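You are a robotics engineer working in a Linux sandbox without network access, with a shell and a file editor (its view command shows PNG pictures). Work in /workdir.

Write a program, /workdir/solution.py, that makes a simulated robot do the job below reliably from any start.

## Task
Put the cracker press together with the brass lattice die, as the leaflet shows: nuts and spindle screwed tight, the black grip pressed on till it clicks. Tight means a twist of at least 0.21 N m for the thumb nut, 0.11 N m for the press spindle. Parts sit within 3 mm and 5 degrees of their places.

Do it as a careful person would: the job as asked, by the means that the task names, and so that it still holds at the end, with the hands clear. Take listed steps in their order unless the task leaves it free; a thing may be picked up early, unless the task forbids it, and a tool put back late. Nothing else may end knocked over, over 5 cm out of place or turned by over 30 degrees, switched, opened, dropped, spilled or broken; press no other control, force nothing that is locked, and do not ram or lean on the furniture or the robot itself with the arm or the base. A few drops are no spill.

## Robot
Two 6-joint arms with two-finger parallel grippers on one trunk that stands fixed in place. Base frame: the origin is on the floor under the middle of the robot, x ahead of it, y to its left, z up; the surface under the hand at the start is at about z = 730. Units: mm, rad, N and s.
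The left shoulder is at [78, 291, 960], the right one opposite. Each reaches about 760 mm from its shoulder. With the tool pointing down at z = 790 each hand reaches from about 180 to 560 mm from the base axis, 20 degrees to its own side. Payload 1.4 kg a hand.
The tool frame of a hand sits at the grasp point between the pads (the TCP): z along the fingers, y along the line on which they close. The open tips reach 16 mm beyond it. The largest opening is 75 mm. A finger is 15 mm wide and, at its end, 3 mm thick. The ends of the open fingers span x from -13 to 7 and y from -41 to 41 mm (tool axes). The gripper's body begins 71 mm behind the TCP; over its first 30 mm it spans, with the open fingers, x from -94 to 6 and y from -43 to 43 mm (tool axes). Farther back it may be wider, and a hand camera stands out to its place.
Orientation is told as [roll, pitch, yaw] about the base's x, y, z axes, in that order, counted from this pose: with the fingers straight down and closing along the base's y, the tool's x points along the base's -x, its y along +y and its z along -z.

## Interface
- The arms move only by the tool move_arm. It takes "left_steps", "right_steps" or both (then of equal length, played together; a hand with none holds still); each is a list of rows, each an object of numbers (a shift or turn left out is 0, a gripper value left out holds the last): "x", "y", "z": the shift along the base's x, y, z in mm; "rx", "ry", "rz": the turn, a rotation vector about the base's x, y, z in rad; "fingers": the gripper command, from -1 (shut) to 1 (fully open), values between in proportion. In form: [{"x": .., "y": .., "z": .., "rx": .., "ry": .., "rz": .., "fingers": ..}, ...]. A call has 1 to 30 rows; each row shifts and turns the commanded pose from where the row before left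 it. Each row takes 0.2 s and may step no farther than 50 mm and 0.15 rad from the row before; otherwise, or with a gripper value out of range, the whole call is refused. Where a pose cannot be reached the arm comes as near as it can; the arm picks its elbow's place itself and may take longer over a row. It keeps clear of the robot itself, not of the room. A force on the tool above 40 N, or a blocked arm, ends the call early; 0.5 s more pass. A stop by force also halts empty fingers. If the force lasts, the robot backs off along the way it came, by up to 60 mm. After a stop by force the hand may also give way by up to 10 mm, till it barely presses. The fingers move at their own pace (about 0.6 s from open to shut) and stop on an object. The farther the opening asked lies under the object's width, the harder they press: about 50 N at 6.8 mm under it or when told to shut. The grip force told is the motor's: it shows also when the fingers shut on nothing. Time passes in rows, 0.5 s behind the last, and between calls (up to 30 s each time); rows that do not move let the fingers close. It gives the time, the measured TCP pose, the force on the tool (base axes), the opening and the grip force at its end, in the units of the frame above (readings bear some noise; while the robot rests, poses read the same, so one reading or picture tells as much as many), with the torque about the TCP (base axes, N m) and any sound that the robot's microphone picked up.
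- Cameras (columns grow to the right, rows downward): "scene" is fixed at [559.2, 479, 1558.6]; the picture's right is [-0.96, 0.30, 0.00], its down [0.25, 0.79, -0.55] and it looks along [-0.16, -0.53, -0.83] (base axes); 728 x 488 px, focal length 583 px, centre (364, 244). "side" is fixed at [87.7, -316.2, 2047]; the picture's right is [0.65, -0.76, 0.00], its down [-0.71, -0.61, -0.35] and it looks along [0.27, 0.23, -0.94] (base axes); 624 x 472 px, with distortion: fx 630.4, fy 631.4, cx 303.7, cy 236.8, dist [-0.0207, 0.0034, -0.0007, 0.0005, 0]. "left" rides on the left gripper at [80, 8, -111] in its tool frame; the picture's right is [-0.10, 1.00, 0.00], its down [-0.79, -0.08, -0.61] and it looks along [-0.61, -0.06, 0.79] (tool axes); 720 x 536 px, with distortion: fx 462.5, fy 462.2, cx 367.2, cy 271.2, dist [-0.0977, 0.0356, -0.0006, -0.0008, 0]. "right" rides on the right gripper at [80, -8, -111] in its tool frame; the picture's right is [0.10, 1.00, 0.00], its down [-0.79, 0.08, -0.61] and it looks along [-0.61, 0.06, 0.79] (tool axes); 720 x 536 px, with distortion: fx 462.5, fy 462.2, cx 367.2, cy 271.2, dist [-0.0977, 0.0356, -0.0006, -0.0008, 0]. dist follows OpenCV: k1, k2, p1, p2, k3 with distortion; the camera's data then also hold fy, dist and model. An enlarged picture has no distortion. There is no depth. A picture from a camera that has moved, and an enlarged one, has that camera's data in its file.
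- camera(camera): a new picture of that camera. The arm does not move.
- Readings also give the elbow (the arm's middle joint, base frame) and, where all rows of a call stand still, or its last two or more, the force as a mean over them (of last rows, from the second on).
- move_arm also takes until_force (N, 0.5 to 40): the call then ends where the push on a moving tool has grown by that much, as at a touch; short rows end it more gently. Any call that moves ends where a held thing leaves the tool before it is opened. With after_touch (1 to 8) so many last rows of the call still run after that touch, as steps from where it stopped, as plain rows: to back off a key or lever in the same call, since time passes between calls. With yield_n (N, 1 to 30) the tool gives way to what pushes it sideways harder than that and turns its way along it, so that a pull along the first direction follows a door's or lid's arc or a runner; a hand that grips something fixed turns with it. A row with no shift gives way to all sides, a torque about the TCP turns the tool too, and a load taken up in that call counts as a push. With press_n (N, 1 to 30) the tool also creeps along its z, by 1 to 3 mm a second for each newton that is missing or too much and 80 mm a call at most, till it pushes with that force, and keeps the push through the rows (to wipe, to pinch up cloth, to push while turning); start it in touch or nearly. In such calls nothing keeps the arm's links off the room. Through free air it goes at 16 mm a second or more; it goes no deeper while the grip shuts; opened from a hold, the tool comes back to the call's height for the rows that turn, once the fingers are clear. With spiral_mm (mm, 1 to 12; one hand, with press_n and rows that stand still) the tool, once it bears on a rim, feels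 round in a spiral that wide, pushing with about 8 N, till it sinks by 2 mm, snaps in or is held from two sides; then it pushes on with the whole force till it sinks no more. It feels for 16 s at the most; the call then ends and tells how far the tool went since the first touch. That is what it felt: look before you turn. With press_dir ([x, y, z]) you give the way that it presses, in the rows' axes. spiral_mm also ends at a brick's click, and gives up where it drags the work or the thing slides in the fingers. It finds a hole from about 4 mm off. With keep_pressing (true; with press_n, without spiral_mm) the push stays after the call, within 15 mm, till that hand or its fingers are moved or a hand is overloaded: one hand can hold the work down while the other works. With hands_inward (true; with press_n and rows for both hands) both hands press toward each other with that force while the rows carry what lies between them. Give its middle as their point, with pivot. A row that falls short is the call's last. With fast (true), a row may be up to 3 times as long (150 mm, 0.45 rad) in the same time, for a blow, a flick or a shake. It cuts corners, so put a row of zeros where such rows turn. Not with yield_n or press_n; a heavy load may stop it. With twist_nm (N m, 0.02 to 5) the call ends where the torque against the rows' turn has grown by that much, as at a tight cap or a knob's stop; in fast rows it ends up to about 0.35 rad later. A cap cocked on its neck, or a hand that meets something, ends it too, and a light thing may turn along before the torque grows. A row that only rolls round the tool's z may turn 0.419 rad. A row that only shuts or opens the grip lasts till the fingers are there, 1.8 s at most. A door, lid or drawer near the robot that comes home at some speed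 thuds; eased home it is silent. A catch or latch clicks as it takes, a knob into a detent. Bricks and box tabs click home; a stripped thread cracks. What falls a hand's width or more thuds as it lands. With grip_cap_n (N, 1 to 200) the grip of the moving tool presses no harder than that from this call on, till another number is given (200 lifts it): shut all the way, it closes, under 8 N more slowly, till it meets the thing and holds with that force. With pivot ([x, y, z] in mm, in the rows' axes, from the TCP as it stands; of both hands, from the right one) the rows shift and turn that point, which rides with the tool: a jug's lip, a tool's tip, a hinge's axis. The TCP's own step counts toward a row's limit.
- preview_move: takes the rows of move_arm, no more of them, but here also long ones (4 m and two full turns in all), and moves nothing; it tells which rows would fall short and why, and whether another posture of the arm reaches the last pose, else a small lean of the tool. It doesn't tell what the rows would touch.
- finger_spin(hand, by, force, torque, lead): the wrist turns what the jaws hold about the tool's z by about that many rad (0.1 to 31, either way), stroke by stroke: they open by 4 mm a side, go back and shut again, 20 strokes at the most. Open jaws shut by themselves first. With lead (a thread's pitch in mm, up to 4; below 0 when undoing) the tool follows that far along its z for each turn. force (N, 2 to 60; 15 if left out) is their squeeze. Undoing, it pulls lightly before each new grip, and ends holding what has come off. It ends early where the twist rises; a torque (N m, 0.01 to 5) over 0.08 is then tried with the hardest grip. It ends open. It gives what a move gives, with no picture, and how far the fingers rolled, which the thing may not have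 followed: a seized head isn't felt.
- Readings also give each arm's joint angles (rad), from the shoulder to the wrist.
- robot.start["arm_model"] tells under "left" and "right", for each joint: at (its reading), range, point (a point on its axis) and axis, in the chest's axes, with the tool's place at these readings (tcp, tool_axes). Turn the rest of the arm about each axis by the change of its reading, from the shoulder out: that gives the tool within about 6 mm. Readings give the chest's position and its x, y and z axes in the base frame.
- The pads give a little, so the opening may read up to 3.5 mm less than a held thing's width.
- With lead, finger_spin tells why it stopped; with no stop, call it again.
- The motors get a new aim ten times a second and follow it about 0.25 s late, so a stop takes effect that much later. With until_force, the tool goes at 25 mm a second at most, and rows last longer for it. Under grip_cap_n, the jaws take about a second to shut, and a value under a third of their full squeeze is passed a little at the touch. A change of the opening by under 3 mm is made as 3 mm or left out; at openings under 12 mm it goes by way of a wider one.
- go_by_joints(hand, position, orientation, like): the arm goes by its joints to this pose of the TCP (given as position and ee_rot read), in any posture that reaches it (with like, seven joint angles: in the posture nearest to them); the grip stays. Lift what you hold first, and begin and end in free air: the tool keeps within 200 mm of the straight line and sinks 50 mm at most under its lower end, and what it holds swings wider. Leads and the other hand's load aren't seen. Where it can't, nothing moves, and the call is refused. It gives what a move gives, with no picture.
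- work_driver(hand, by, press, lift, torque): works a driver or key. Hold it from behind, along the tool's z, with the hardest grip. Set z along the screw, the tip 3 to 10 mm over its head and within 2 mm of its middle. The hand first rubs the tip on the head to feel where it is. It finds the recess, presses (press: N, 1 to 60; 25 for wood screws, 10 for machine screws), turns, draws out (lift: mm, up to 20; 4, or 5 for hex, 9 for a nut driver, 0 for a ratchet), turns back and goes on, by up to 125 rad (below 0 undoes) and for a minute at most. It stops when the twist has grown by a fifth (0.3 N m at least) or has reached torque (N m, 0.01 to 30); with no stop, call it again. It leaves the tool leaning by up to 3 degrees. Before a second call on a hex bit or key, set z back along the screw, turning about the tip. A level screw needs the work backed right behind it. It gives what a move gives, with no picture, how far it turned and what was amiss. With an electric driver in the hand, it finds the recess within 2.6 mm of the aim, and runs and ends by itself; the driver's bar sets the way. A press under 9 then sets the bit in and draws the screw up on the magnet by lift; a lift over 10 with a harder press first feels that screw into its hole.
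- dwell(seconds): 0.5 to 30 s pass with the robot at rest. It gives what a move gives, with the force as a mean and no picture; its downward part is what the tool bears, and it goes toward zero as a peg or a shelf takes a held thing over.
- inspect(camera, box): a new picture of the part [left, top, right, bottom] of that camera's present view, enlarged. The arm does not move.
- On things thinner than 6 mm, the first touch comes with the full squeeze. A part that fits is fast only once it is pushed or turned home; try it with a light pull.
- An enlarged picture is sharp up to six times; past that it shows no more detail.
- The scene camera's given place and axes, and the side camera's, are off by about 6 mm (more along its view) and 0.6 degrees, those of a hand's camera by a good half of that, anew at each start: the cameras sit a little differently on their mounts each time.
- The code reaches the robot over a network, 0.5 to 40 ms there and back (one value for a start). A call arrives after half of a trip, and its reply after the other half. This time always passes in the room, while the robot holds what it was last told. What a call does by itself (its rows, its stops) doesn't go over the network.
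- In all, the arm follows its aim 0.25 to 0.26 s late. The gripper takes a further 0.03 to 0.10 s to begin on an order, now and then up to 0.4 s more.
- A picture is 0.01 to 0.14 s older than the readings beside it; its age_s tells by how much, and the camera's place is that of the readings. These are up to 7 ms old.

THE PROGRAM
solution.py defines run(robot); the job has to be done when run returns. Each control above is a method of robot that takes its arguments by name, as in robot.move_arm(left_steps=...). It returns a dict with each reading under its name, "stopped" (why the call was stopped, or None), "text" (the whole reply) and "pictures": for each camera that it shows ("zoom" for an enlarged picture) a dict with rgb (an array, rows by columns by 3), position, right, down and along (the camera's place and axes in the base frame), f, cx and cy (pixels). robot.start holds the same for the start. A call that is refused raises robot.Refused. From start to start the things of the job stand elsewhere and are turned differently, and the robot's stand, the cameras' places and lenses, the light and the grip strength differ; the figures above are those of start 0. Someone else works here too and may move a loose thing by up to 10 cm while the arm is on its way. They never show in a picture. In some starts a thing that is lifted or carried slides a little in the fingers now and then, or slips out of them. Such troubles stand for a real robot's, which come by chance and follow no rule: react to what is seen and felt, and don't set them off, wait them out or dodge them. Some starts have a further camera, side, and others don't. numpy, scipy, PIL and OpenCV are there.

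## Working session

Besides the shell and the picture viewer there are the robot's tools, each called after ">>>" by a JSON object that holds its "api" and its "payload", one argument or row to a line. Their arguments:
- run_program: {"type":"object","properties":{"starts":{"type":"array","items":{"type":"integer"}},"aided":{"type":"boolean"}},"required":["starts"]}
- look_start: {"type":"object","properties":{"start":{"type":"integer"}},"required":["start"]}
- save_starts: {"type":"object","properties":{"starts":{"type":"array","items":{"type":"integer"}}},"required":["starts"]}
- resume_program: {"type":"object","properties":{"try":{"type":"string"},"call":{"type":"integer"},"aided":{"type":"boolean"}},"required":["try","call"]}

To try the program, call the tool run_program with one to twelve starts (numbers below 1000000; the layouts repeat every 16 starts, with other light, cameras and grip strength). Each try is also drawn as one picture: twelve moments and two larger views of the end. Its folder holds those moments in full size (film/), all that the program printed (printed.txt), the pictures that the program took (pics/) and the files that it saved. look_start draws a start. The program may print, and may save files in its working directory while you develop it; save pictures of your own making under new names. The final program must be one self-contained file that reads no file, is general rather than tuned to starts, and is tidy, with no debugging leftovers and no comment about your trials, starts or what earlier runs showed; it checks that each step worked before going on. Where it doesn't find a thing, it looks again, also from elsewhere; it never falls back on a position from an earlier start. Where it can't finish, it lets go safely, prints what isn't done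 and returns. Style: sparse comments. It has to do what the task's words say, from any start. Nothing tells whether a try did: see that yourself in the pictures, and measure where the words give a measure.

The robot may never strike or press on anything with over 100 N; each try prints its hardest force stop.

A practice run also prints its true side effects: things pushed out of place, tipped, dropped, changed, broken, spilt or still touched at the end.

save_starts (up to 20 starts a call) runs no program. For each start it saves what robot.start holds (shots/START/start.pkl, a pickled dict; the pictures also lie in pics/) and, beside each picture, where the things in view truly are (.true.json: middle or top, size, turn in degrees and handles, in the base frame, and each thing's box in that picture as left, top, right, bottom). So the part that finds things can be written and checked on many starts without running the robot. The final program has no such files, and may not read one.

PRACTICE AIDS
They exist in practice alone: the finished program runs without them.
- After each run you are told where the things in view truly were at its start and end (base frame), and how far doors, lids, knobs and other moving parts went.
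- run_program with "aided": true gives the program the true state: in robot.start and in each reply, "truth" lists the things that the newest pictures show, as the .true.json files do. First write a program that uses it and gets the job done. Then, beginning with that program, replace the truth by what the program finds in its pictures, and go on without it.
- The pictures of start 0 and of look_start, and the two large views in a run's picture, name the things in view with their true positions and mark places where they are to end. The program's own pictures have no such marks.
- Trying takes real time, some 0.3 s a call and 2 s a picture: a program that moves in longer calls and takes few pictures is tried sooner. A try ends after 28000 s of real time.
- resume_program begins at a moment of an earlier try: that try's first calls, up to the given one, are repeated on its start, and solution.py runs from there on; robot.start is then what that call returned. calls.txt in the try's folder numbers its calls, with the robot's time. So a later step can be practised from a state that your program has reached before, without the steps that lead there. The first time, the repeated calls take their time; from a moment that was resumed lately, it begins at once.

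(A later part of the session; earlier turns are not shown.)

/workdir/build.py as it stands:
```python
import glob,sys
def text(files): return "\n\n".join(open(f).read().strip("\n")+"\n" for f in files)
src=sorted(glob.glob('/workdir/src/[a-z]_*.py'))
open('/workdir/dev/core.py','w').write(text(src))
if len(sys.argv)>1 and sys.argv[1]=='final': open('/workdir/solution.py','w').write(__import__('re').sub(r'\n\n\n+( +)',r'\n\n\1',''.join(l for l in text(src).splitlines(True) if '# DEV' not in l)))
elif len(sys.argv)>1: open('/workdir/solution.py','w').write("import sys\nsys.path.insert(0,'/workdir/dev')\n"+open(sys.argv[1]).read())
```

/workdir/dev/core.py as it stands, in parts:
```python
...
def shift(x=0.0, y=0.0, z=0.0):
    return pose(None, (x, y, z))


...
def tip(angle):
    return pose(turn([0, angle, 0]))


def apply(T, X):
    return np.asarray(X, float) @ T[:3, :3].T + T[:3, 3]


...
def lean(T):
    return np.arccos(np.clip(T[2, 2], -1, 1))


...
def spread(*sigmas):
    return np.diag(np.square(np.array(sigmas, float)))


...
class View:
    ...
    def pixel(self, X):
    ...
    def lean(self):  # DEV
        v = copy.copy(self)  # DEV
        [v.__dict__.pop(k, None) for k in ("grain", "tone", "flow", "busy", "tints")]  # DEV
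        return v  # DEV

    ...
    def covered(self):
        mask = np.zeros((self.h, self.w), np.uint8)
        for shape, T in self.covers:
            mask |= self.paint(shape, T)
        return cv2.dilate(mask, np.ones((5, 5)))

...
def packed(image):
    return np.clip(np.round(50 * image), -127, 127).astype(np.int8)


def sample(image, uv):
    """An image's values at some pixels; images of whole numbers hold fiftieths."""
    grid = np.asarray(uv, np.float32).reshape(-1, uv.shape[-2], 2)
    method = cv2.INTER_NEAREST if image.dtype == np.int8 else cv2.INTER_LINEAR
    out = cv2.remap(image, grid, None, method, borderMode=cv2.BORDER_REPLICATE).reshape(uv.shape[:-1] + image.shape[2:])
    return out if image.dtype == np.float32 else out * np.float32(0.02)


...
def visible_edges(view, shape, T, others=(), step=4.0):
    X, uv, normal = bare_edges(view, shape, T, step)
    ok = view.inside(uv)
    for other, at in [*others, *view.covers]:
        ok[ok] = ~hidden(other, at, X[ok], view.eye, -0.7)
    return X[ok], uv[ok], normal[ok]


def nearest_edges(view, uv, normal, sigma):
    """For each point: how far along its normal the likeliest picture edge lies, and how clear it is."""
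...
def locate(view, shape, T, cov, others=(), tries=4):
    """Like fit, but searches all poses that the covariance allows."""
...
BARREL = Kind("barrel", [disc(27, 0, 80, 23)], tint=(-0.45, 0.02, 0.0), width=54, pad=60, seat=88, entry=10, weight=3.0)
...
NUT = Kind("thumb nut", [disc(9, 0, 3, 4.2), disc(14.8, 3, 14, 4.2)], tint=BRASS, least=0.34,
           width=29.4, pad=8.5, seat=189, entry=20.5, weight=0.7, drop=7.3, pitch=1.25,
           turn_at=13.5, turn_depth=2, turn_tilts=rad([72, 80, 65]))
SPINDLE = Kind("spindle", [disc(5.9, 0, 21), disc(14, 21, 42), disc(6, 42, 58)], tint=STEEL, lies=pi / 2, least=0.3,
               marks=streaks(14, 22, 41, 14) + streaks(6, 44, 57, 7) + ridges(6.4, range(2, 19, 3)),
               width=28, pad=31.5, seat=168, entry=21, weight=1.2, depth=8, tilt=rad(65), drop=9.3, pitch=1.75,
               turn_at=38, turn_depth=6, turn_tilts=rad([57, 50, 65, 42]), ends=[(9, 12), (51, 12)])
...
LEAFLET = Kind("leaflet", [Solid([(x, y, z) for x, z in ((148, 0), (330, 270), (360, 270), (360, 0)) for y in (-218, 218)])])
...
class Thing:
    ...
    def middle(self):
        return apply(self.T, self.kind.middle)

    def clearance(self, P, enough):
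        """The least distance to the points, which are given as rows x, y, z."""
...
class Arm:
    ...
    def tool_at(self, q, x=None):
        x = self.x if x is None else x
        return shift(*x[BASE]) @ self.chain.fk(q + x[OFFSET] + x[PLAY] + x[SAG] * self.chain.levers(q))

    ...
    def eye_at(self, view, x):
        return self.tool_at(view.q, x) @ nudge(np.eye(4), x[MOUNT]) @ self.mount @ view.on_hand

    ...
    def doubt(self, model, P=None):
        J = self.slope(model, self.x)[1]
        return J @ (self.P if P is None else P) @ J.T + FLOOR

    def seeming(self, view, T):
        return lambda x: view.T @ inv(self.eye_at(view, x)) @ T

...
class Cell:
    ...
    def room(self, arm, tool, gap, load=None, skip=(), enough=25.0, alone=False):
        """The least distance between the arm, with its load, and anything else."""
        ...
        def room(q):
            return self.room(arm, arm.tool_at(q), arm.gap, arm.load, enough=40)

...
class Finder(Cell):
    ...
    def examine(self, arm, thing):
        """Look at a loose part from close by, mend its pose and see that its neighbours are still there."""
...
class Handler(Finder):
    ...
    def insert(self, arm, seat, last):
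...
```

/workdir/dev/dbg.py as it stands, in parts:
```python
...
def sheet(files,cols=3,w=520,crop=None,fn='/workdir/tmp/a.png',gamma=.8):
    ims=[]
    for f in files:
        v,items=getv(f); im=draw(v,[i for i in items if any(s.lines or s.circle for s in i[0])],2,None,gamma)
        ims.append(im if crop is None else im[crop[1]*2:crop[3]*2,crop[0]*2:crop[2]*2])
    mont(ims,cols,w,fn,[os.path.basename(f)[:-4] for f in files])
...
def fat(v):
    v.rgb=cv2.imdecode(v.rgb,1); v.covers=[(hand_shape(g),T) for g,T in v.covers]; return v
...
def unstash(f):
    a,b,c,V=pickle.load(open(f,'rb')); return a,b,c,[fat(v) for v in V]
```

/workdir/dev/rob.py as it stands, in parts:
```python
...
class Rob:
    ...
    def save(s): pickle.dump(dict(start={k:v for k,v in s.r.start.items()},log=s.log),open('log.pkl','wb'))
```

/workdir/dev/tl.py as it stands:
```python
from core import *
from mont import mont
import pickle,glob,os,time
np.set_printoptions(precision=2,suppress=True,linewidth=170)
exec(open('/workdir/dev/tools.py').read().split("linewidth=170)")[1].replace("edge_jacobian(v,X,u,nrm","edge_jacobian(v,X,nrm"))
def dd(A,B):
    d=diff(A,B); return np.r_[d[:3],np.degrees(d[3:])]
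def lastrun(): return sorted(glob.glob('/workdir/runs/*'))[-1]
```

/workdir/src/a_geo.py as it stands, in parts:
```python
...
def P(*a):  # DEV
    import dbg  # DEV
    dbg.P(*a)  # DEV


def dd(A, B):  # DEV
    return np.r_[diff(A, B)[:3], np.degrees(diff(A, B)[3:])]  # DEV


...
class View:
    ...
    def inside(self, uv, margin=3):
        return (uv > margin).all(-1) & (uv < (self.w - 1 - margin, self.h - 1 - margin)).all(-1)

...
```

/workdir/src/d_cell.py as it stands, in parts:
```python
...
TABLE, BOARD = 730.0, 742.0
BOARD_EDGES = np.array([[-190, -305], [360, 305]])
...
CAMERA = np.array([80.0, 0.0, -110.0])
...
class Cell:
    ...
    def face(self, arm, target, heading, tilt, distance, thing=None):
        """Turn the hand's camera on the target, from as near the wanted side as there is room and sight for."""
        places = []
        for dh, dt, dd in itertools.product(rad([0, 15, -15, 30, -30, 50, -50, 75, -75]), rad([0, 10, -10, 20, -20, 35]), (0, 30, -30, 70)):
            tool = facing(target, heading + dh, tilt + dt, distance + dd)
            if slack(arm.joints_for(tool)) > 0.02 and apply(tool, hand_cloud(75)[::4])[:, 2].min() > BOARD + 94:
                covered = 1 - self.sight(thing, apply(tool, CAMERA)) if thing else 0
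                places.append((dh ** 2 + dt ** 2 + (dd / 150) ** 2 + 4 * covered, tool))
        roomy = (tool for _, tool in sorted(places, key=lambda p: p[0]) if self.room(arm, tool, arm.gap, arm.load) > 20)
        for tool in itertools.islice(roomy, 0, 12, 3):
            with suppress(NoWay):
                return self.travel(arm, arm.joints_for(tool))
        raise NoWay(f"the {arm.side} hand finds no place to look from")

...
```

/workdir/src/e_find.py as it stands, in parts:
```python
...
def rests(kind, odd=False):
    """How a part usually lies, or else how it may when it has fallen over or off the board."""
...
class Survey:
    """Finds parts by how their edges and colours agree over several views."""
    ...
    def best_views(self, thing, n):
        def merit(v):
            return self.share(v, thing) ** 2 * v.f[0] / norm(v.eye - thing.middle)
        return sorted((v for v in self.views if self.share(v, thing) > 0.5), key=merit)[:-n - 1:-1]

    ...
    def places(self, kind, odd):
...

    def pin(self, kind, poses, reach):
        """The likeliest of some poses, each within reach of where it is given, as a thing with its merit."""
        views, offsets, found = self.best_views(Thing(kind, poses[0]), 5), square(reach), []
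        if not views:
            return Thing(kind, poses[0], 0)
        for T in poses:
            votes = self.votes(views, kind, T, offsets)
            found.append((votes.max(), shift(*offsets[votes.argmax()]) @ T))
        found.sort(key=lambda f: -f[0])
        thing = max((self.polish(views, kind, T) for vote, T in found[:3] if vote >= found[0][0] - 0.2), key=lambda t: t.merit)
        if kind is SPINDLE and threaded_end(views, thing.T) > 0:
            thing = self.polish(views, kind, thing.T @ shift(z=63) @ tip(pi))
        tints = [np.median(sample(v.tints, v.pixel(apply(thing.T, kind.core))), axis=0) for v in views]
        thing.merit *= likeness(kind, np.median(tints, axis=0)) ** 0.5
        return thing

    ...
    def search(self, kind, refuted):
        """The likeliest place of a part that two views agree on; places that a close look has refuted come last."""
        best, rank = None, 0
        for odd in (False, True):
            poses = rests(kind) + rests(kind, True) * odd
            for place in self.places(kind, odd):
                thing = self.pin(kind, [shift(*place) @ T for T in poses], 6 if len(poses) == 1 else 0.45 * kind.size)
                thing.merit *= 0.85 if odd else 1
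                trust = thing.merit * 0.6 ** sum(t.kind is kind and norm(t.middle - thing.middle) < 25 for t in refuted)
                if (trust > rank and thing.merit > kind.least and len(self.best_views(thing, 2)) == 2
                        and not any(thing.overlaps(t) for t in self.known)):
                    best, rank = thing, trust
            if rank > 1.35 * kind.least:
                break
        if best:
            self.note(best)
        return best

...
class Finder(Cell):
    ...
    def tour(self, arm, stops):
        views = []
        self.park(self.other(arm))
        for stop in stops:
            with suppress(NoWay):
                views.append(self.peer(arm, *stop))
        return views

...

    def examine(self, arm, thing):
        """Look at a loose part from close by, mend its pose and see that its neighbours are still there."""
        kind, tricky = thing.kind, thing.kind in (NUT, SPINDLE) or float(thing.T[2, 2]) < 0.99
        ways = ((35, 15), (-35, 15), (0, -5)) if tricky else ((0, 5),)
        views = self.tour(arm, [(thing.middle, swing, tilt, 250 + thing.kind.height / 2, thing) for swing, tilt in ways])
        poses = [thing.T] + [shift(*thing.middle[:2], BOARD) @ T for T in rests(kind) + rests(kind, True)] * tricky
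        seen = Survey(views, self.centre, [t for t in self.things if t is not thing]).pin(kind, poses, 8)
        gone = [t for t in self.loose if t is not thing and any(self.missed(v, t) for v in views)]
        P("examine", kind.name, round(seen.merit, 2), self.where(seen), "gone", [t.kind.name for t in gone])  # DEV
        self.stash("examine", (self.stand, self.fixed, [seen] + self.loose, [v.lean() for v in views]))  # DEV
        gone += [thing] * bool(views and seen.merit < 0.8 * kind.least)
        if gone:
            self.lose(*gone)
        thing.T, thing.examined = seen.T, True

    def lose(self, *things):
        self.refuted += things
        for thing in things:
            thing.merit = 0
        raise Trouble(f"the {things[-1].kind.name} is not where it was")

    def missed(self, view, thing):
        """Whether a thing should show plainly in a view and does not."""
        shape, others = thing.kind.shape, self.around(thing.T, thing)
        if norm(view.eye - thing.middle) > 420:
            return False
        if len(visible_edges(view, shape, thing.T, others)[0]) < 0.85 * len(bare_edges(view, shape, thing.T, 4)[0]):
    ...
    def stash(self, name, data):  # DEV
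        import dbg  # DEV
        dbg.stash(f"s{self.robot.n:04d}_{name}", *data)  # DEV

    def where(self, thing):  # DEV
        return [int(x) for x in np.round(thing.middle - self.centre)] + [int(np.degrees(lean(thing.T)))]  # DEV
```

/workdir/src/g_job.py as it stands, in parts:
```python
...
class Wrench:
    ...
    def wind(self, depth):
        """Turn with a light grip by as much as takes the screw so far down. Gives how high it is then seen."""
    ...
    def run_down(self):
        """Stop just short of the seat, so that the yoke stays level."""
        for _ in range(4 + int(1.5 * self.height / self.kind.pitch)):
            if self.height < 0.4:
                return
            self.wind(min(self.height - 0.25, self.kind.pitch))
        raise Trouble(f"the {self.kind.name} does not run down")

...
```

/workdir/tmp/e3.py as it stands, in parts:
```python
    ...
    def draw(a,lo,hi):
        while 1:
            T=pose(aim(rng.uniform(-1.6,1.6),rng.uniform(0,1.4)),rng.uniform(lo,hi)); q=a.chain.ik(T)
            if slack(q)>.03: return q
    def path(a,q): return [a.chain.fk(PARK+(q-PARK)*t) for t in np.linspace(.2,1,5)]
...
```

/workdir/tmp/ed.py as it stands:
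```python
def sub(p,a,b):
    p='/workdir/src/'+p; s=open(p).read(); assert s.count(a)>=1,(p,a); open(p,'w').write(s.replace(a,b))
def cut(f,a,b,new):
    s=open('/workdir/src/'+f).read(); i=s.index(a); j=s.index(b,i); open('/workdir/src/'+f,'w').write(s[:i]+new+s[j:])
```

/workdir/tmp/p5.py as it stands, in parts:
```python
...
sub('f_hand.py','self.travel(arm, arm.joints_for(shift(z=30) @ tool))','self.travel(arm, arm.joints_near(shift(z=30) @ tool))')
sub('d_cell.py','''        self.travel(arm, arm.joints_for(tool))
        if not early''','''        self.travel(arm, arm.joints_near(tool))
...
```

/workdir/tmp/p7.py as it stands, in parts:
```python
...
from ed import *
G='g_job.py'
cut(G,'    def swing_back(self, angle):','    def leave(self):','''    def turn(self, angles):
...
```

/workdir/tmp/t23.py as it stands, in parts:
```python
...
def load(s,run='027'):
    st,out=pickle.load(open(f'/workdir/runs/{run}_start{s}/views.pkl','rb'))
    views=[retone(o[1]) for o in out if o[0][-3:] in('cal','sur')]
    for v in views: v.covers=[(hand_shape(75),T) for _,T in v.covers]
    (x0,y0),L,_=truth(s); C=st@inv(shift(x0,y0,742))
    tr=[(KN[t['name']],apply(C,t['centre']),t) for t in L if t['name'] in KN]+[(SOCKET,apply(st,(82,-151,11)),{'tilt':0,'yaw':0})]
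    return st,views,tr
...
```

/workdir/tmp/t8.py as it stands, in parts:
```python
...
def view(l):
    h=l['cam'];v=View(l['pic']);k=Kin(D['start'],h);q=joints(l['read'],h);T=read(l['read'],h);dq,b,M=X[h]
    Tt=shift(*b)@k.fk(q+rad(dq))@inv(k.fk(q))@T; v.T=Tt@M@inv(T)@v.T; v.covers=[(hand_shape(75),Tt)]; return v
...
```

```bash
cd /workdir; cat > tmp/x.py <<'E'
import sys; sys.path.insert(0,'/workdir/dev')
from dbg import *
import dbg
ims=[]
for f in sys.argv[1:]:
    st,fixed,loose,V=unstash('/workdir/runs/'+f+'_examine.pkl'); t=loose[0]
    for v in V:
        im=draw(v,[(t.kind.shape,t.T)],1,None,.8); ims.append(cv2.resize(im,(480,357)))
        print(f,t.kind.name,t.merit,v.anchored,np.round(v.eye-t.middle),round(1-np.mean(sample(packed(v.covered().astype(np.float32)),v.pixel(apply(t.T,t.kind.core)))>0),2))
while len(ims)%2: ims.append(ims[0]*0)
cv2.imwrite('/workdir/tmp/a.png',np.vstack([np.hstack(ims[i:i+2]) for i in range(0,len(ims),2)])[...,::-1])
E
python3 tmp/x.py 042_start45/s0133 042_start47/s0195
```

```text
042_start45/s0133 barrel 0 0.7532829642295837 [-157. -103.  181.] 1.0
042_start47/s0195 yoke 0.27435764070721175 0.705266535282135 [-73.  91. 228.] 1.0
```

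View /workdir/tmp/a.png

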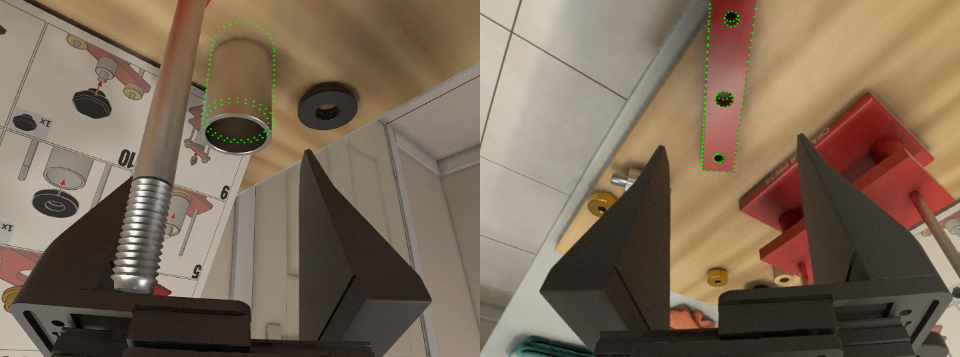

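```bash
cd /workdir; cat > tmp/t39.py <<'E'
import sys; sys.path.insert(0,'/workdir/dev')
from dbg import *
np.set_printoptions(precision=2,suppress=True,linewidth=200)
n,j,_=pickle.load(open('/workdir/runs/042_start45/ck_03.pkl','rb'))
for f in ('0133','0193','0253'):
    st,fixed,loose,V=unstash(f'/workdir/runs/042_start45/s{f}_examine.pkl'); v=V[0]
    for a in j.arms:
        if hasattr(v,'q') and norm(a.eye_at(v,a.x)[:3,3]-v.eye)<60: print(a.side,v.q,dd(v.T,a.eye_at(v,a.x)), 'room',j.room(a,a.tool_at(v.q),75,alone=True), np.sqrt(np.diag(a.doubt(a.seeming(v,st)))))
    print(loose[0].T[:3,3],[t.T[:3,3] for t in j.loose if t.kind is BARREL], st[:3,3])
    if f=='0133': im=draw(v,[(t.kind.shape,t.T) for t in loose+fixed[:1]],1,None,.8); cv2.imwrite('/workdir/tmp/a.png',im[...,::-1])
E
python3 tmp/t39.py; grep -n -A14 "def paint" src/a_geo.py; grep -n -A8 "def lean" src/a_geo.py | head -12
```

```text
right [0.56 0.94 0.81 0.95 1.61 0.  ] [ 2.19  0.26  5.72  0.21 -1.39  0.21] room 23.5797571580088 [0.63 0.4  0.34 0.   0.   0.  ]
[590.69  30.73 742.  ] [array([590.69,  30.73, 742.  ])] [ 485.79 -115.67  742.  ]
right [0.56 0.93 0.83 0.93 1.61 0.  ] [ 2.16  1.06  0.69  0.12 -0.98  0.3 ] room 22.655018084441803 [0.63 0.4  0.34 0.   0.   0.  ]
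[589.59  29.63 742.  ] [array([590.69,  30.73, 742.  ])] [ 485.79 -115.67  742.  ]
right [0.57 0.93 0.84 0.93 1.61 0.  ] [ 1.71  1.62  0.62  0.11 -0.93  0.42] room 22.130269505570254 [0.62 0.4  0.34 0.   0.   0.  ]
[589.69  30.73 742.  ] [array([590.69,  30.73, 742.  ])] [ 485.79 -115.67  742.  ]
297:    def paint(self, shape, T, scale=1.0):
298-        mask = np.zeros((int(self.h * scale), int(self.w * scale)), np.uint8)
299-        for s in shape:
300-            if s.opaque:
301-                uv = np.round(self.pixel(apply(T, s.points)) * scale * 8).astype(np.int32)
302-                cv2.fillConvexPoly(mask, cv2.convexHull(uv), 1, 8, 3)
303-        return mask
304-
305-    def covered(self):
306-        mask = np.zeros((self.h, self.w), np.uint8)
307-        for shape, T in self.covers:
308-            mask |= self.paint(shape, T)
309-        return cv2.dilate(mask, np.ones((5, 5)))
310-
311-    @cached_property
86:def lean(T):
87-    return np.arccos(np.clip(T[2, 2], -1, 1))
88-
89-
90-def wrap(a, period=2 * np.pi):
91-    return (a + period / 2) % period - period / 2
92-
93-
94-def spread(*sigmas):
--
292:    def lean(self):  # DEV
293-        v = copy.copy(self)  # DEV
```

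```bash
cd /workdir; grep -n -A12 "def pixel(" src/a_geo.py; sed -n '/^def bare_edges/,/^def locate/p' src/a_geo.py | head -75
```

```text
264:    def pixel(self, X):
265-        C = (np.asarray(X) - self.eye) @ self.T[:3, :3]
266-        x, y = (np.clip(C[..., i] / np.maximum(C[..., 2], 1), -1.5, 1.5) for i in (0, 1))
267-        k1, k2, p1, p2, k3 = self.dist
268-        r = x * x + y * y
269-        g = 1 + r * (k1 + r * (k2 + r * k3))
270-        return np.stack([x * g + 2 * p1 * x * y + p2 * (r + 2 * x * x),
271-                         y * g + p1 * (r + 2 * y * y) + 2 * p2 * x * y], -1) * self.f + self.c
272-
273-    def ray(self, uv):
274-        K = np.array([[self.f[0], 0, self.c[0]], [0, self.f[1], self.c[1]], [0, 0, 1]])
275-        n = cv2.undistortPoints(np.asarray(uv, float).reshape(-1, 1, 2), K, self.dist).reshape(-1, 2)
276-        return np.c_[n, np.ones(len(n))] @ self.T[:3, :3].T
def bare_edges(view, shape, T, step):
    """Edge points that the shape itself does not hide: in space, in the picture, and their normals there."""
    eye = apply(inv(T), view.eye)
    P, D = outline(shape, eye, min(2.0, view.f[0] / norm(eye) / step))
    X = apply(T, P)
    ok = ~hidden(shape, T, X, view.eye, 0.15)
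    uv = view.pixel(X[ok])
    t = view.pixel(X[ok] + 0.1 * D[ok] @ T[:3, :3].T) - uv
    return X[ok], uv, t[:, ::-1] * (-1, 1) / (norm(t, axis=1)[:, None] + 1e-12)


def visible_edges(view, shape, T, others=(), step=4.0):
    X, uv, normal = bare_edges(view, shape, T, step)
    ok = view.inside(uv)
    for other, at in [*others, *view.covers]:
        ok[ok] = ~hidden(other, at, X[ok], view.eye, -0.7)
    return X[ok], uv[ok], normal[ok]


def nearest_edges(view, uv, normal, sigma):
    """For each point: how far along its normal the likeliest picture edge lies, and how clear it is."""
    reach = int(np.ceil(2.5 * sigma)) + 1
    grid = uv[:, None] + np.arange(-reach - 1, reach + 2)[None, :, None] * normal[:, None]
    side = np.c_[normal[:, 1], -normal[:, 0]][:, None]
    line = sum(sample(view.tone, grid + a * side) for a in (-1.2, 0, 1.2)) / 3
    G = norm(line[:, 2:] - line[:, :-2], axis=2) / 2
    left, mid, right = G[:, :-2], G[:, 1:-1], G[:, 2:]
    peak = (mid >= left) & (mid > right)
    off = np.arange(1 - reach, reach) + peak * 0.5 * (left - right) / np.minimum(left - 2 * mid + right, -1e-6)
    clear = peak * mid ** 2 / (mid ** 2 + 16)
    pick = np.arange(len(uv)), (clear * mid ** 0.3 * np.exp(-0.5 * (off / sigma) ** 2)).argmax(1)
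    return off[pick], clear[pick]


def pixel_jacobian(view, X, origin):
    G = np.stack([(view.pixel(X + 0.05 * e) - view.pixel(X)) / 0.05 for e in np.eye(3)], 2)
    return np.concatenate([G, np.cross((X - origin)[:, None], G)], 2)


def edge_jacobian(view, X, normal, origin):
    return (pixel_jacobian(view, X, origin) * normal[..., None]).sum(1)


def fit(views, shape, T, cov, sigmas=(4, 3, 2, 1.5, 1, 1), others=(), mean=None):
    """Pull a shape's pose onto the pictures' edges. Gives pose, share of edges found, covariance."""
    mean = T if mean is None else mean
    prior = inv(cov)
    score, H = 0.0, np.zeros((6, 6))
    for sigma in sigmas:
        rows = []
        for v in views:
            X, uv, normal = visible_edges(v, shape, T, others)
            if len(X) >= 6:
                rows.append((edge_jacobian(v, X, normal, T[:3, 3]), *nearest_edges(v, uv, normal, sigma)))
        if not rows:
            return T, 0.0, cov
        A, off, clear = (np.concatenate(c) for c in zip(*rows))
        d, pull = np.zeros(6), prior @ diff(T, mean)
        for _ in range(5):
            w = clear / (1 + ((off - A @ d) / (0.6 * sigma)) ** 2) ** 2 / (2 * sigma ** 2)
            H = (A * w[:, None]).T @ A
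            d = np.linalg.solve(H + prior, A.T @ (w * off) - pull)
        T = nudge(T, d)
        score = float(np.sum(clear * (abs(off - A @ d) < 1)) / (len(off) + 8))
    return T, score, inv(H + prior)


def locate(view, shape, T, cov, others=(), tries=4):
```

```bash
cd /workdir; f(){ sed -n "/===== $2 /,/===== $3 /p" runs/042_start$1/log.txt | sed -E 's/np.float64//g; s/\.0\b//g; s/ +/ /g' | grep -v -E "CHECK|LAG|survey|calibrate" | cut -c1-${5:-120} | head -$4; }; f 46 10 11 26; f 37 10 11 6
```

```text
===== 10 start a thumb nut
examine thumb nut 0.54 [-94, -326, 3, 90] gone []
plan thumb nut right 2.5 [30. 60.]
 seen thumb nut 0.67 [-0.96 2.79 -1.38 1.84 -0.18 1.17]
 at [ 0.7 -0.35 0.74 -0.38 0.09 0.31]
 seen thumb nut 0.55 [ 0.23 -0.07 -0.21 0.26 -0.03 -0.13]
 at [ 0.75 -0.33 0.92 -0.23 0.13 0.5 ]
 gap thumb nut 28.8 55.9
 load thumb nut 0.65 0.65 0 [ 0.38 -0.11 0.44 -0.04 -0.92 0.06] 28.8
 load thumb nut 0.66 0.66 0.58 [ 0.71 0. 0.39 0.35 -0.29 -0.59] 28.8
 load thumb nut 0.67 0.67 0.7 [ 0.35 -0.32 -0.26 -0.1 0.09 0.16] 28.8
 err [-0.36 0.37 18.55 0.74 -0.27 0.05] [-1.7 -0.5 3.1]
 load thumb nut 0.67 0.67 0.64 [ 0.18 -0.44 -0.1 -0.03 0.06 0.05] 28.8
 err [ 0.49 -1.76 9.6 -0.32 0.48 -0.2 ] [-0.2 -0.2 -0.8]
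 load thumb nut 0.69 0.69 0.65 [ 0.17 -0.16 -0.42 -0.07 -0.02 0.12] 28.8
 err [ 1.39 -0.77 6.64 -0.3 0.03 -0.26] [3.2 0. 1.2]
 seated thumb nut 0.35 [0.01 0.2 1.29 0.15 0.43 0. ]
 seated thumb nut 0.27 [ 0.4 0.38 0. -0.23 -0.17 -0. ]
 seated thumb nut 0.34 [ 0.16 0.07 0.52 -0.08 -0.11 0. ]
 seated thumb nut 0.22 [-0.37 -0.25 -2.31 0.13 -0.39 -0. ]
 seated thumb nut 0.27 [ 0.1 -0.33 -1.26 0.38 -0.02 -0. ]
TROUBLE the thumb nut does not sit right 470 769.2
 seated thumb nut 0.26 [ 0.34 0.29 0.07 -0.18 -0.09 -0. ]
 seated thumb nut 0.35 [ 0.29 -0.06 0.02 -0.28 0.03 -0. ]
 seated thumb nut 0.29 [-0.4 0.29 -2.48 -0.23 -0.41 -0. ]
 seated thumb nut 0.3 [ 0.17 -0.34 -1.29 0.31 0.01 -0. ]
===== 10 start a thumb nut
examine thumb nut 0.51 [125, -252, -5, 0] gone []
plan thumb nut None inf None
TROUBLE no way to bring the thumb nut to the stand 414 716.1
examine thumb nut 0.54 [124, -252, -5, 0] gone []
plan thumb nut None inf None
```

```bash
cd /workdir; ls runs/042_start46/v04[3-7]* | sed 's/.*\///' | tr '\n' ' '; cat tmp/s.py | head -20; sed -n 33,57p src/e_find.py; sed -n 184,199p src/e_find.py
```

```text
v0434_seen.pkl v0441_load.pkl v0443_load.pkl v0450_load.pkl v0452_load.pkl v0454_load.pkl v0458_seated.pkl v0461_seated.pkl v0464_seated.pkl v0467_seated.pkl v0470_seated.pkl v0479_seated.pkl import sys
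sys.path.insert(0,'/workdir/dev')
from dbg import *
d=sys.argv[1]; fs=sorted(glob.glob(f'/workdir/runs/{d}*/v*.pkl'))
a,b=int(sys.argv[2]),int(sys.argv[3])
fs=[f for f in fs if a<=int(os.path.basename(f)[1:].split('_')[0])<=b]
cols=int(sys.argv[4]) if len(sys.argv)>4 else 3
sheet(fs,cols,1500//cols)
def rest(kind, tilt, yaw=0.0, level=0.0):
    """A part's pose with its middle over the origin and its lowest point at the level."""
    T = spin(yaw) @ tip(tilt) @ shift(*-kind.middle)
    return shift(z=level - apply(T, kind.cloud)[:, 2].min()) @ T


@lru_cache(maxsize=None)
def rests(kind, odd=False):
    """How a part usually lies, or else how it may when it has fallen over or off the board."""
    def ways(tilt, level):
        if kind is YOKE:
            return [rest(kind, 0, a, level) for a in np.arange(18) * pi / 18 if tilt == 0]
        n = 1 if tilt in (0, pi) else 16 if kind.lies else 10
        return [rest(kind, tilt, a, level) for a in np.arange(n) * 2 * pi / n]

    if not odd:
        return ways(kind.lies, 0)
    places = [(t, z) for t in (0, pi / 2, pi) for z in (0, TABLE - BOARD) if (t, z) != (kind.lies, 0)]
    return [T for t, z in places + [(0.6, TABLE - BOARD)] * (kind is NUT) for T in ways(t, z)]


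def likeness(kind, tints):
    miss = np.minimum(tints, (9, 0.9, 0.7)) - np.array(kind.tint)
    return np.exp(-0.5 * ((miss / (0.45, 0.22, 0.24)) ** 2).sum(-1))

def threaded_end(views, T):
    """Below 0 if the spindle's lower end is the one that shows stripes across it."""
    stripes = []
    for z0 in (6.5, 44.5):
        steps = []
        for v in views:
            x, y, _ = apply(inv(T), v.eye)
            X = apply(T, [[(5.8 * cos(a), 5.8 * sin(a), z) for z in z0 + np.arange(0, 11.5, 0.5)]
                          for a in atan2(y, x) + np.linspace(-0.7, 0.7, 5)])
            shown = ~hidden(SPINDLE.shape[1:2], T, X.reshape(-1, 3), v.eye, -1.5).reshape(X.shape[:2])
            shown &= sample(v.flow, v.pixel(X))[..., 2] > 0.5
            tone = sample(v.tone, v.pixel(X)).mean(2)
            steps += list(abs(2 * tone[:, 3:-3] - tone[:, :-6] - tone[:, 6:])[shown[:, :-6] & shown[:, 6:]])
        stripes.append(np.median(steps) if len(steps) > 20 else 4.0)
    return np.log((stripes[1] + 0.5) / (stripes[0] + 0.5))
```

```bash
cd /workdir; python3 - <<'E'
import sys; sys.path.insert(0,'/workdir/dev')
from dbg import *
import inspect,dbg
print(inspect.getsource(dbg.snap))
ims=[]
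for f in ('v0434_seen','v0443_load','v0461_seated'):
    d=pickle.load(open(f'runs/042_start46/{f}.pkl','rb')); print([type(x) for x in d] if isinstance(d,(tuple,list)) else type(d))
E
python3 tmp/s.py 042_start46 434 461 4 >/dev/null; python3 -c "
from PIL import Image; im=Image.open('/workdir/tmp/a.png'); print(im.size)"
```

```text
def snap(name,view,items):
    v=view.lean(); v.rgb=cv2.imencode('.jpg',v.rgb,[1,95])[1]; cov=v.covers; v.covers=[(v.gap,cov[0][1]),(75,cov[1][1])]
    names={id(k.shape):k for k in (*PARTS,FRAME)}; keep(name,(v,[(names.get(id(s),'Y'),T) for s,T in items]))

[<class 'core.View'>, <class 'list'>]
[<class 'core.View'>, <class 'list'>]
[<class 'core.View'>, <class 'list'>]
(1500, 558)
```

View /workdir/tmp/a.png

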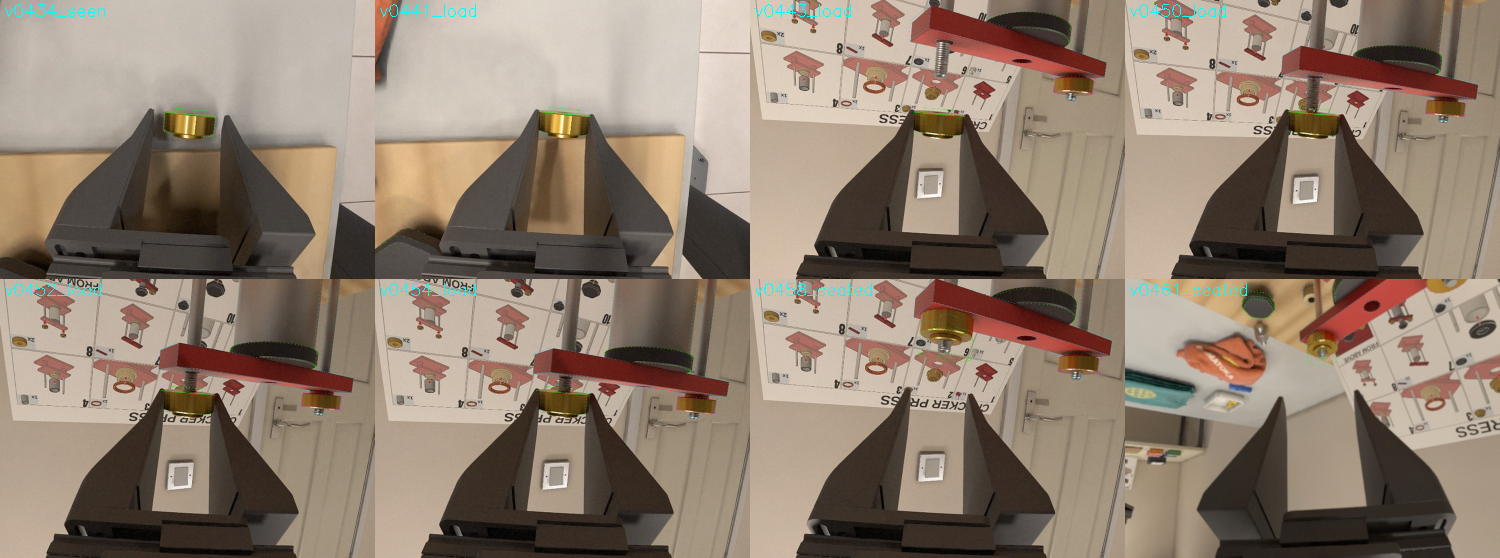

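```bash
cd /workdir; cat > tmp/t40.py <<'E'
import sys; sys.path.insert(0,'/workdir/dev')
from dbg import *
def ev(views,T,mode):
    tot=[]
    for v in views:
        at=locate(v,NUT.shape if mode else NUT.shape[1:],T,spread(1.5,1.5,1.5,.05,.05,.05),(),2)[0]
        X,uv,n=visible_edges(v,NUT.shape[:1],at,[(NUT.shape[1:],at)],2)
        if len(X)<2: tot.append(0); continue
        off,c=nearest_edges(v,uv,n,1); tot.append((c*(abs(off)<1.2)-.45).sum())
    return np.round(tot).astype(int)
out=[]
for f in sorted(glob.glob('/workdir/runs/0[34]*/s*examine.pkl')):
    st,fixed,loose,V=pickle.load(open(f,'rb')); t=loose[0]
    if t.kind is not NUT or t.merit<.28 or not V: continue
    V=[dbg_fat(v) if 0 else fat(v) for v in V]; F=t.T@shift(z=17)@tip(pi)
    a,b,c,d=ev(V,t.T,0),ev(V,F,0),ev(V,t.T,1),ev(V,F,1)
    if abs(t.T[2,2])<.99: print(f[14:].replace('_examine.pkl',''),round(np.degrees(lean(t.T))),round(t.merit,2),a,b,a.sum()-b.sum(),c.sum()-d.sum())
    else: out.append((int(a.sum()-b.sum()),int(c.sum()-d.sum())))
print(len(out),sorted(o[0] for o in out)[:8],sorted(o[1] for o in out)[:8])
E
timeout 560 python3 tmp/t40.py
```

```text
038_start33/s0455 32 0.74 [0 0 0] [-22 -21 -25] 68 61
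038_start39/s0468 39 0.65 [0 0 0] [-22  -6 -23] 51 48
039_start39/s0417 39 0.66 [0 1 0] [-24 -13 -21] 59 48
042_start39/s0418 39 0.68 [0 2 0] [-17  -7 -27] 53 52
042_start46/s0425 90 0.54 [-12   0  -3] [ 0 18  7] -40 -57
40 [51, 53, 60, 60, 63, 64, 64, 66] [48, 50, 51, 55, 62, 63, 65, 68]
```

```bash
cd /workdir; cat > tmp/p8.py <<'E'
import sys; sys.path.insert(0,'/workdir/tmp')
from ed import *
F,G='e_find.py','g_job.py'
cut(F,'    def examine(self, arm, thing):','    def lose(self','''    def examine(self, arm, thing):
        """Look at a loose part from close by, mend its pose and see that its neighbours are still there."""
        kind, tricky = thing.kind, thing.kind in (NUT, SPINDLE) or float(thing.T[2, 2]) < 0.99
        poses = [thing.T] + [shift(*thing.middle[:2], BOARD) @ T for T in rests(kind) + rests(kind, True)] * tricky
        views = []
        for ways in ([(0, 5)], [(35, 15), (-35, 15), (0, -5)])[tricky:]:
            views += self.tour(arm, [(thing.middle, swing, tilt, 250 + kind.height / 2, thing) for swing, tilt in ways])
            survey = Survey(views, self.centre, [t for t in self.things if t is not thing and t.kind is not LEAFLET])
            seen = survey.pin(kind, poses, 8)
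            if seen.merit > 0.8 * kind.least:
                break
        flipped = seen.T @ shift(z=2 * kind.pad) @ tip(pi)
        if kind is NUT and bossed(views, flipped) > bossed(views, seen.T):
            seen = survey.pin(kind, [T for T in [flipped, *poses] if T[:3, 2] @ flipped[:3, 2] > 0.8], 8)
        gone = [t for t in self.loose if t is not thing and any(self.missed(v, t) for v in views)]
        P("examine", kind.name, round(seen.merit, 2), self.where(seen), "gone", [t.kind.name for t in gone])  # DEV
        self.stash("examine", (self.stand, self.fixed, [seen] + self.loose, [v.lean() for v in views]))  # DEV
        if seen.merit > 0.8 * kind.least:
            thing.T = seen.T
        elif survey.best_views(thing, 1) and refutations(thing, self.refuted) < 2:
            gone.append(thing)
        if gone:
            self.lose(*gone)
        thing.examined = True

''')
sub(F,'''0.6 ** sum(t.kind is kind and norm(t.middle - thing.middle) < 25 for t in refuted)''','''0.6 ** refutations(thing, refuted)''')
sub(F,'''def likeness(kind, tints):''','''def refutations(thing, refuted):
    return sum(t.kind is thing.kind and norm(t.middle - thing.middle) < 25 for t in refuted)


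def likeness(kind, tints):''')
sub(F,'''def threaded_end(views, T):''','''def bossed(views, T):
    """How much speaks for a thumb nut's boss being on the side where the pose has it."""
    total = 0
    for v in views:
        at = locate(v, NUT.shape, T, spread(1.5, 1.5, 1.5, 0.05, 0.05, 0.05), (), 2)[0]
        _, uv, normal = visible_edges(v, NUT.shape[:1], at, [(NUT.shape[1:], at)], 2)
        if len(uv) > 1:
            off, clear = nearest_edges(v, uv, normal, 1)
            total += (clear * (abs(off) < 1.2) - 0.45).sum()
    return total


def threaded_end(views, T):''')
sub(F,'''        if not views:
            return Thing(kind, poses[0], 0)
        for T in poses:
''','''        poses = [T for T in poses if self.borne(kind, T, reach)] or poses
        if not views:
            return Thing(kind, poses[0], 0)
        for T in poses:
''')
sub(F,'''    def pin(self, kind, poses, reach):''','''    def borne(self, kind, T, reach):
        """False for a pose at the table's level where the board is, or at the board's where it is not."""
        place = (apply(T, kind.middle) - self.centre)[:2]
        beyond = np.max([BOARD_EDGES[0] - place, place - BOARD_EDGES[1]])
        return beyond > -reach - 12 if apply(T, kind.cloud)[:, 2].min() < BOARD - 6 else beyond < reach + 5

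    def pin(self, kind, poses, reach):''')
sub('d_cell.py','''                places.append((dh ** 2 + dt ** 2 + (dd / 150) ** 2 + 4 * covered, tool))''','''                close = 1 - min(self.fixed[0].clearance(apply(tool, CAMERA)[:, None], 100), 100) / 100
                places.append((dh ** 2 + dt ** 2 + (dd / 150) ** 2 + 4 * covered + 4 * close ** 2, tool))''')
sub('a_geo.py','''    ok = view.inside(uv)
    for other''','''    ok = view.inside(uv) & (norm(X - view.eye, axis=1) > 70)
    for other''')
sub(G,'''            if self.height < 0.4:
                return
            self.wind(min(self.height - 0.25, self.kind.pitch))''','''            if self.height < 0.25:
                return
            self.wind(min(self.height, self.kind.pitch))''')
sub(G,'Stop just short of the seat, so that','Stop at the seat without a twist, so that')
E
python3 tmp/p8.py; python3 build.py; sed -n '/def find_stand/,/def sighted/p' src/e_find.py;  f(){ sed -n "/===== $2 /,/===== $3 /p" runs/042_start$1/log.txt | sed -E 's/np.float64//g; s/\.0\b//g; s/ +/ /g' | grep -v -E "CHECK|LAG|survey|calibrate" | cut -c1-${5:-100} | head -$4; }; f 43 15 16 40 | grep -v "load" | head -20; f 42 17 18 9
```

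```text
    def find_stand(self):
        def pictures():
            fixed = [c for c in ("scene", "side") if c in self.robot.start["pictures"]]
            if self.stand is None:
                yield from (View(self.robot.start["pictures"][c]) for c in fixed)
            for arm in self.arms:
                self.park(arm)
            yield from (View(self.call("camera", camera=c)["pictures"][c]) for c in fixed)
            for arm in self.arms:
                self.travel(arm, PARK * (-1, 1, 1, 1, 1, 1))
                yield arm.look()
                self.park(arm)

        for view in pictures():
            T, score = seek_stand(view, spread(4, 4, 8, 0.01, 0.01, 0.01))
            P("stand", round(score, 2), stood(view, T)[:3, 3])  # DEV
            if score > (0.5 if self.fixed[2:] else 0.6):
                return stood(view, T)
        raise Trouble("the stand is nowhere to be seen")

    def sighted(self, arm):
===== 15 start the spindle
examine spindle 0.5 [19, -305, 14, 90] gone []
plan spindle right 3.9 [35. 55.]
 seen spindle 0.53 [-0.31 0.21 -0. -0.01 0. 0.16]
 at [ 0.79 -0.09 -0.3 -0.22 0.01 0.38]
 seen spindle 0.55 [0.14 0.62 0.21 0.05 0.04 0.17]
 at [ 0.72 0.05 -0.15 -0.23 -0.18 0.3 ]
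 gap spindle 27 57.5
 err [ 5.57 4.82 23.66 1.61 -1.5 0.19] [1.3 0.5 2.1]
 err [ 4.12 2.39 23.71 1.37 -1.41 0.36] [-2.3 -0.9 0.5]
 err [ 4.93 4.49 23.77 1.53 -1.68 0.05] [-4.2 -4.6 0.9]
 err [ 1.85 3.7 23.81 1.03 -1.21 0.44] [-1.5 -0.4 1.6]
 err [ 4.75 4.85 23.74 1.3 -1.93 0.38] [-2.9 -2.8 0.1]
 err [ 3.6 2.19 23.8 1.05 -1.44 0.43] [4.1 2.4 2.2]
 err [ 3.87 3.93 23.73 1.24 -1.37 0.54] [-0.8 -0.7 1.3]
 err [ 3.12 2.87 23.75 1.16 -1.19 0.51] [-2.8 -1.5 1.6]
TROUBLE the spindle would not go in 976 1694.2
TROUBLE no place to lay the spindle down 977 1695.7
TROUBLE no place to lay the spindle down 977 1695.7
TROUBLE no place to lay the spindle down 977 1695.7
===== 17 put the grip on
examine grip 0.9 [-20, -183, 15, 0] gone []
plan grip right 0.6 [30. 30.]
 seen grip 0.56 [ 0.02 1.46 -1.36 -0.06 0.3 0.66]
 at [ 0.71 0.44 -0.11 -0.03 -0.14 0.14]
 seen grip 0.08 [-1.08 -0.66 -0.45 0.04 -0.12 -0.03]
 at [ 0.71 0.44 -0.11 -0.03 -0.14 0.14]
 gap grip 29.5 55.4
SHORT ["row 1 (row 1: the arm can't take that pose from this posture; short by 0 mm and 0.052 rad)"]
```

```bash
cd /workdir; ls runs/042_start43/v09[2-7]* runs/042_start42/v16[0-5]* | sed 's/.*\///' | tr '\n' ' '; python3 - <<'E'
import sys; sys.path.insert(0,'/workdir/dev')
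from dbg import *
import dbg
a=sorted(glob.glob('/workdir/runs/042_start43/v09*load.pkl')); b=sorted(glob.glob('/workdir/runs/042_start42/v16*seen.pkl'))
sheet([a[2],b[0],b[1]],3,480)
E
python3 - <<'E'
from PIL import Image
import glob
a=Image.open('/workdir/tmp/a.png').convert('RGB'); W=a.size[0]
o=Image.new('RGB',(W,a.size[1]+420)); o.paste(a,(0,0))
for i,(r,box) in enumerate((('43',(200,40,520,250)),('42',(220,40,520,240)))):
    f=sorted(glob.glob(f'/workdir/runs/042_start{r}/film/*'))[-1]; o.paste(Image.open(f).convert('RGB').crop(box).resize((640,420),Image.LANCZOS).point(lambda v:255*(v/255)**.7),(i*660,a.size[1]))
o.save('/workdir/tmp/a.png')
E
```

```text
v1636_seen.pkl v1642_seen.pkl v0932_seen.pkl v0934_seen.pkl v0941_load.pkl v0944_load.pkl v0949_load.pkl v0951_load.pkl v0953_load.pkl v0957_load.pkl v0959_load.pkl v0961_load.pkl v0965_load.pkl v0967_load.pkl v0969_load.pkl v0972_load.pkl v0974_load.pkl v0976_load.pkl 
```

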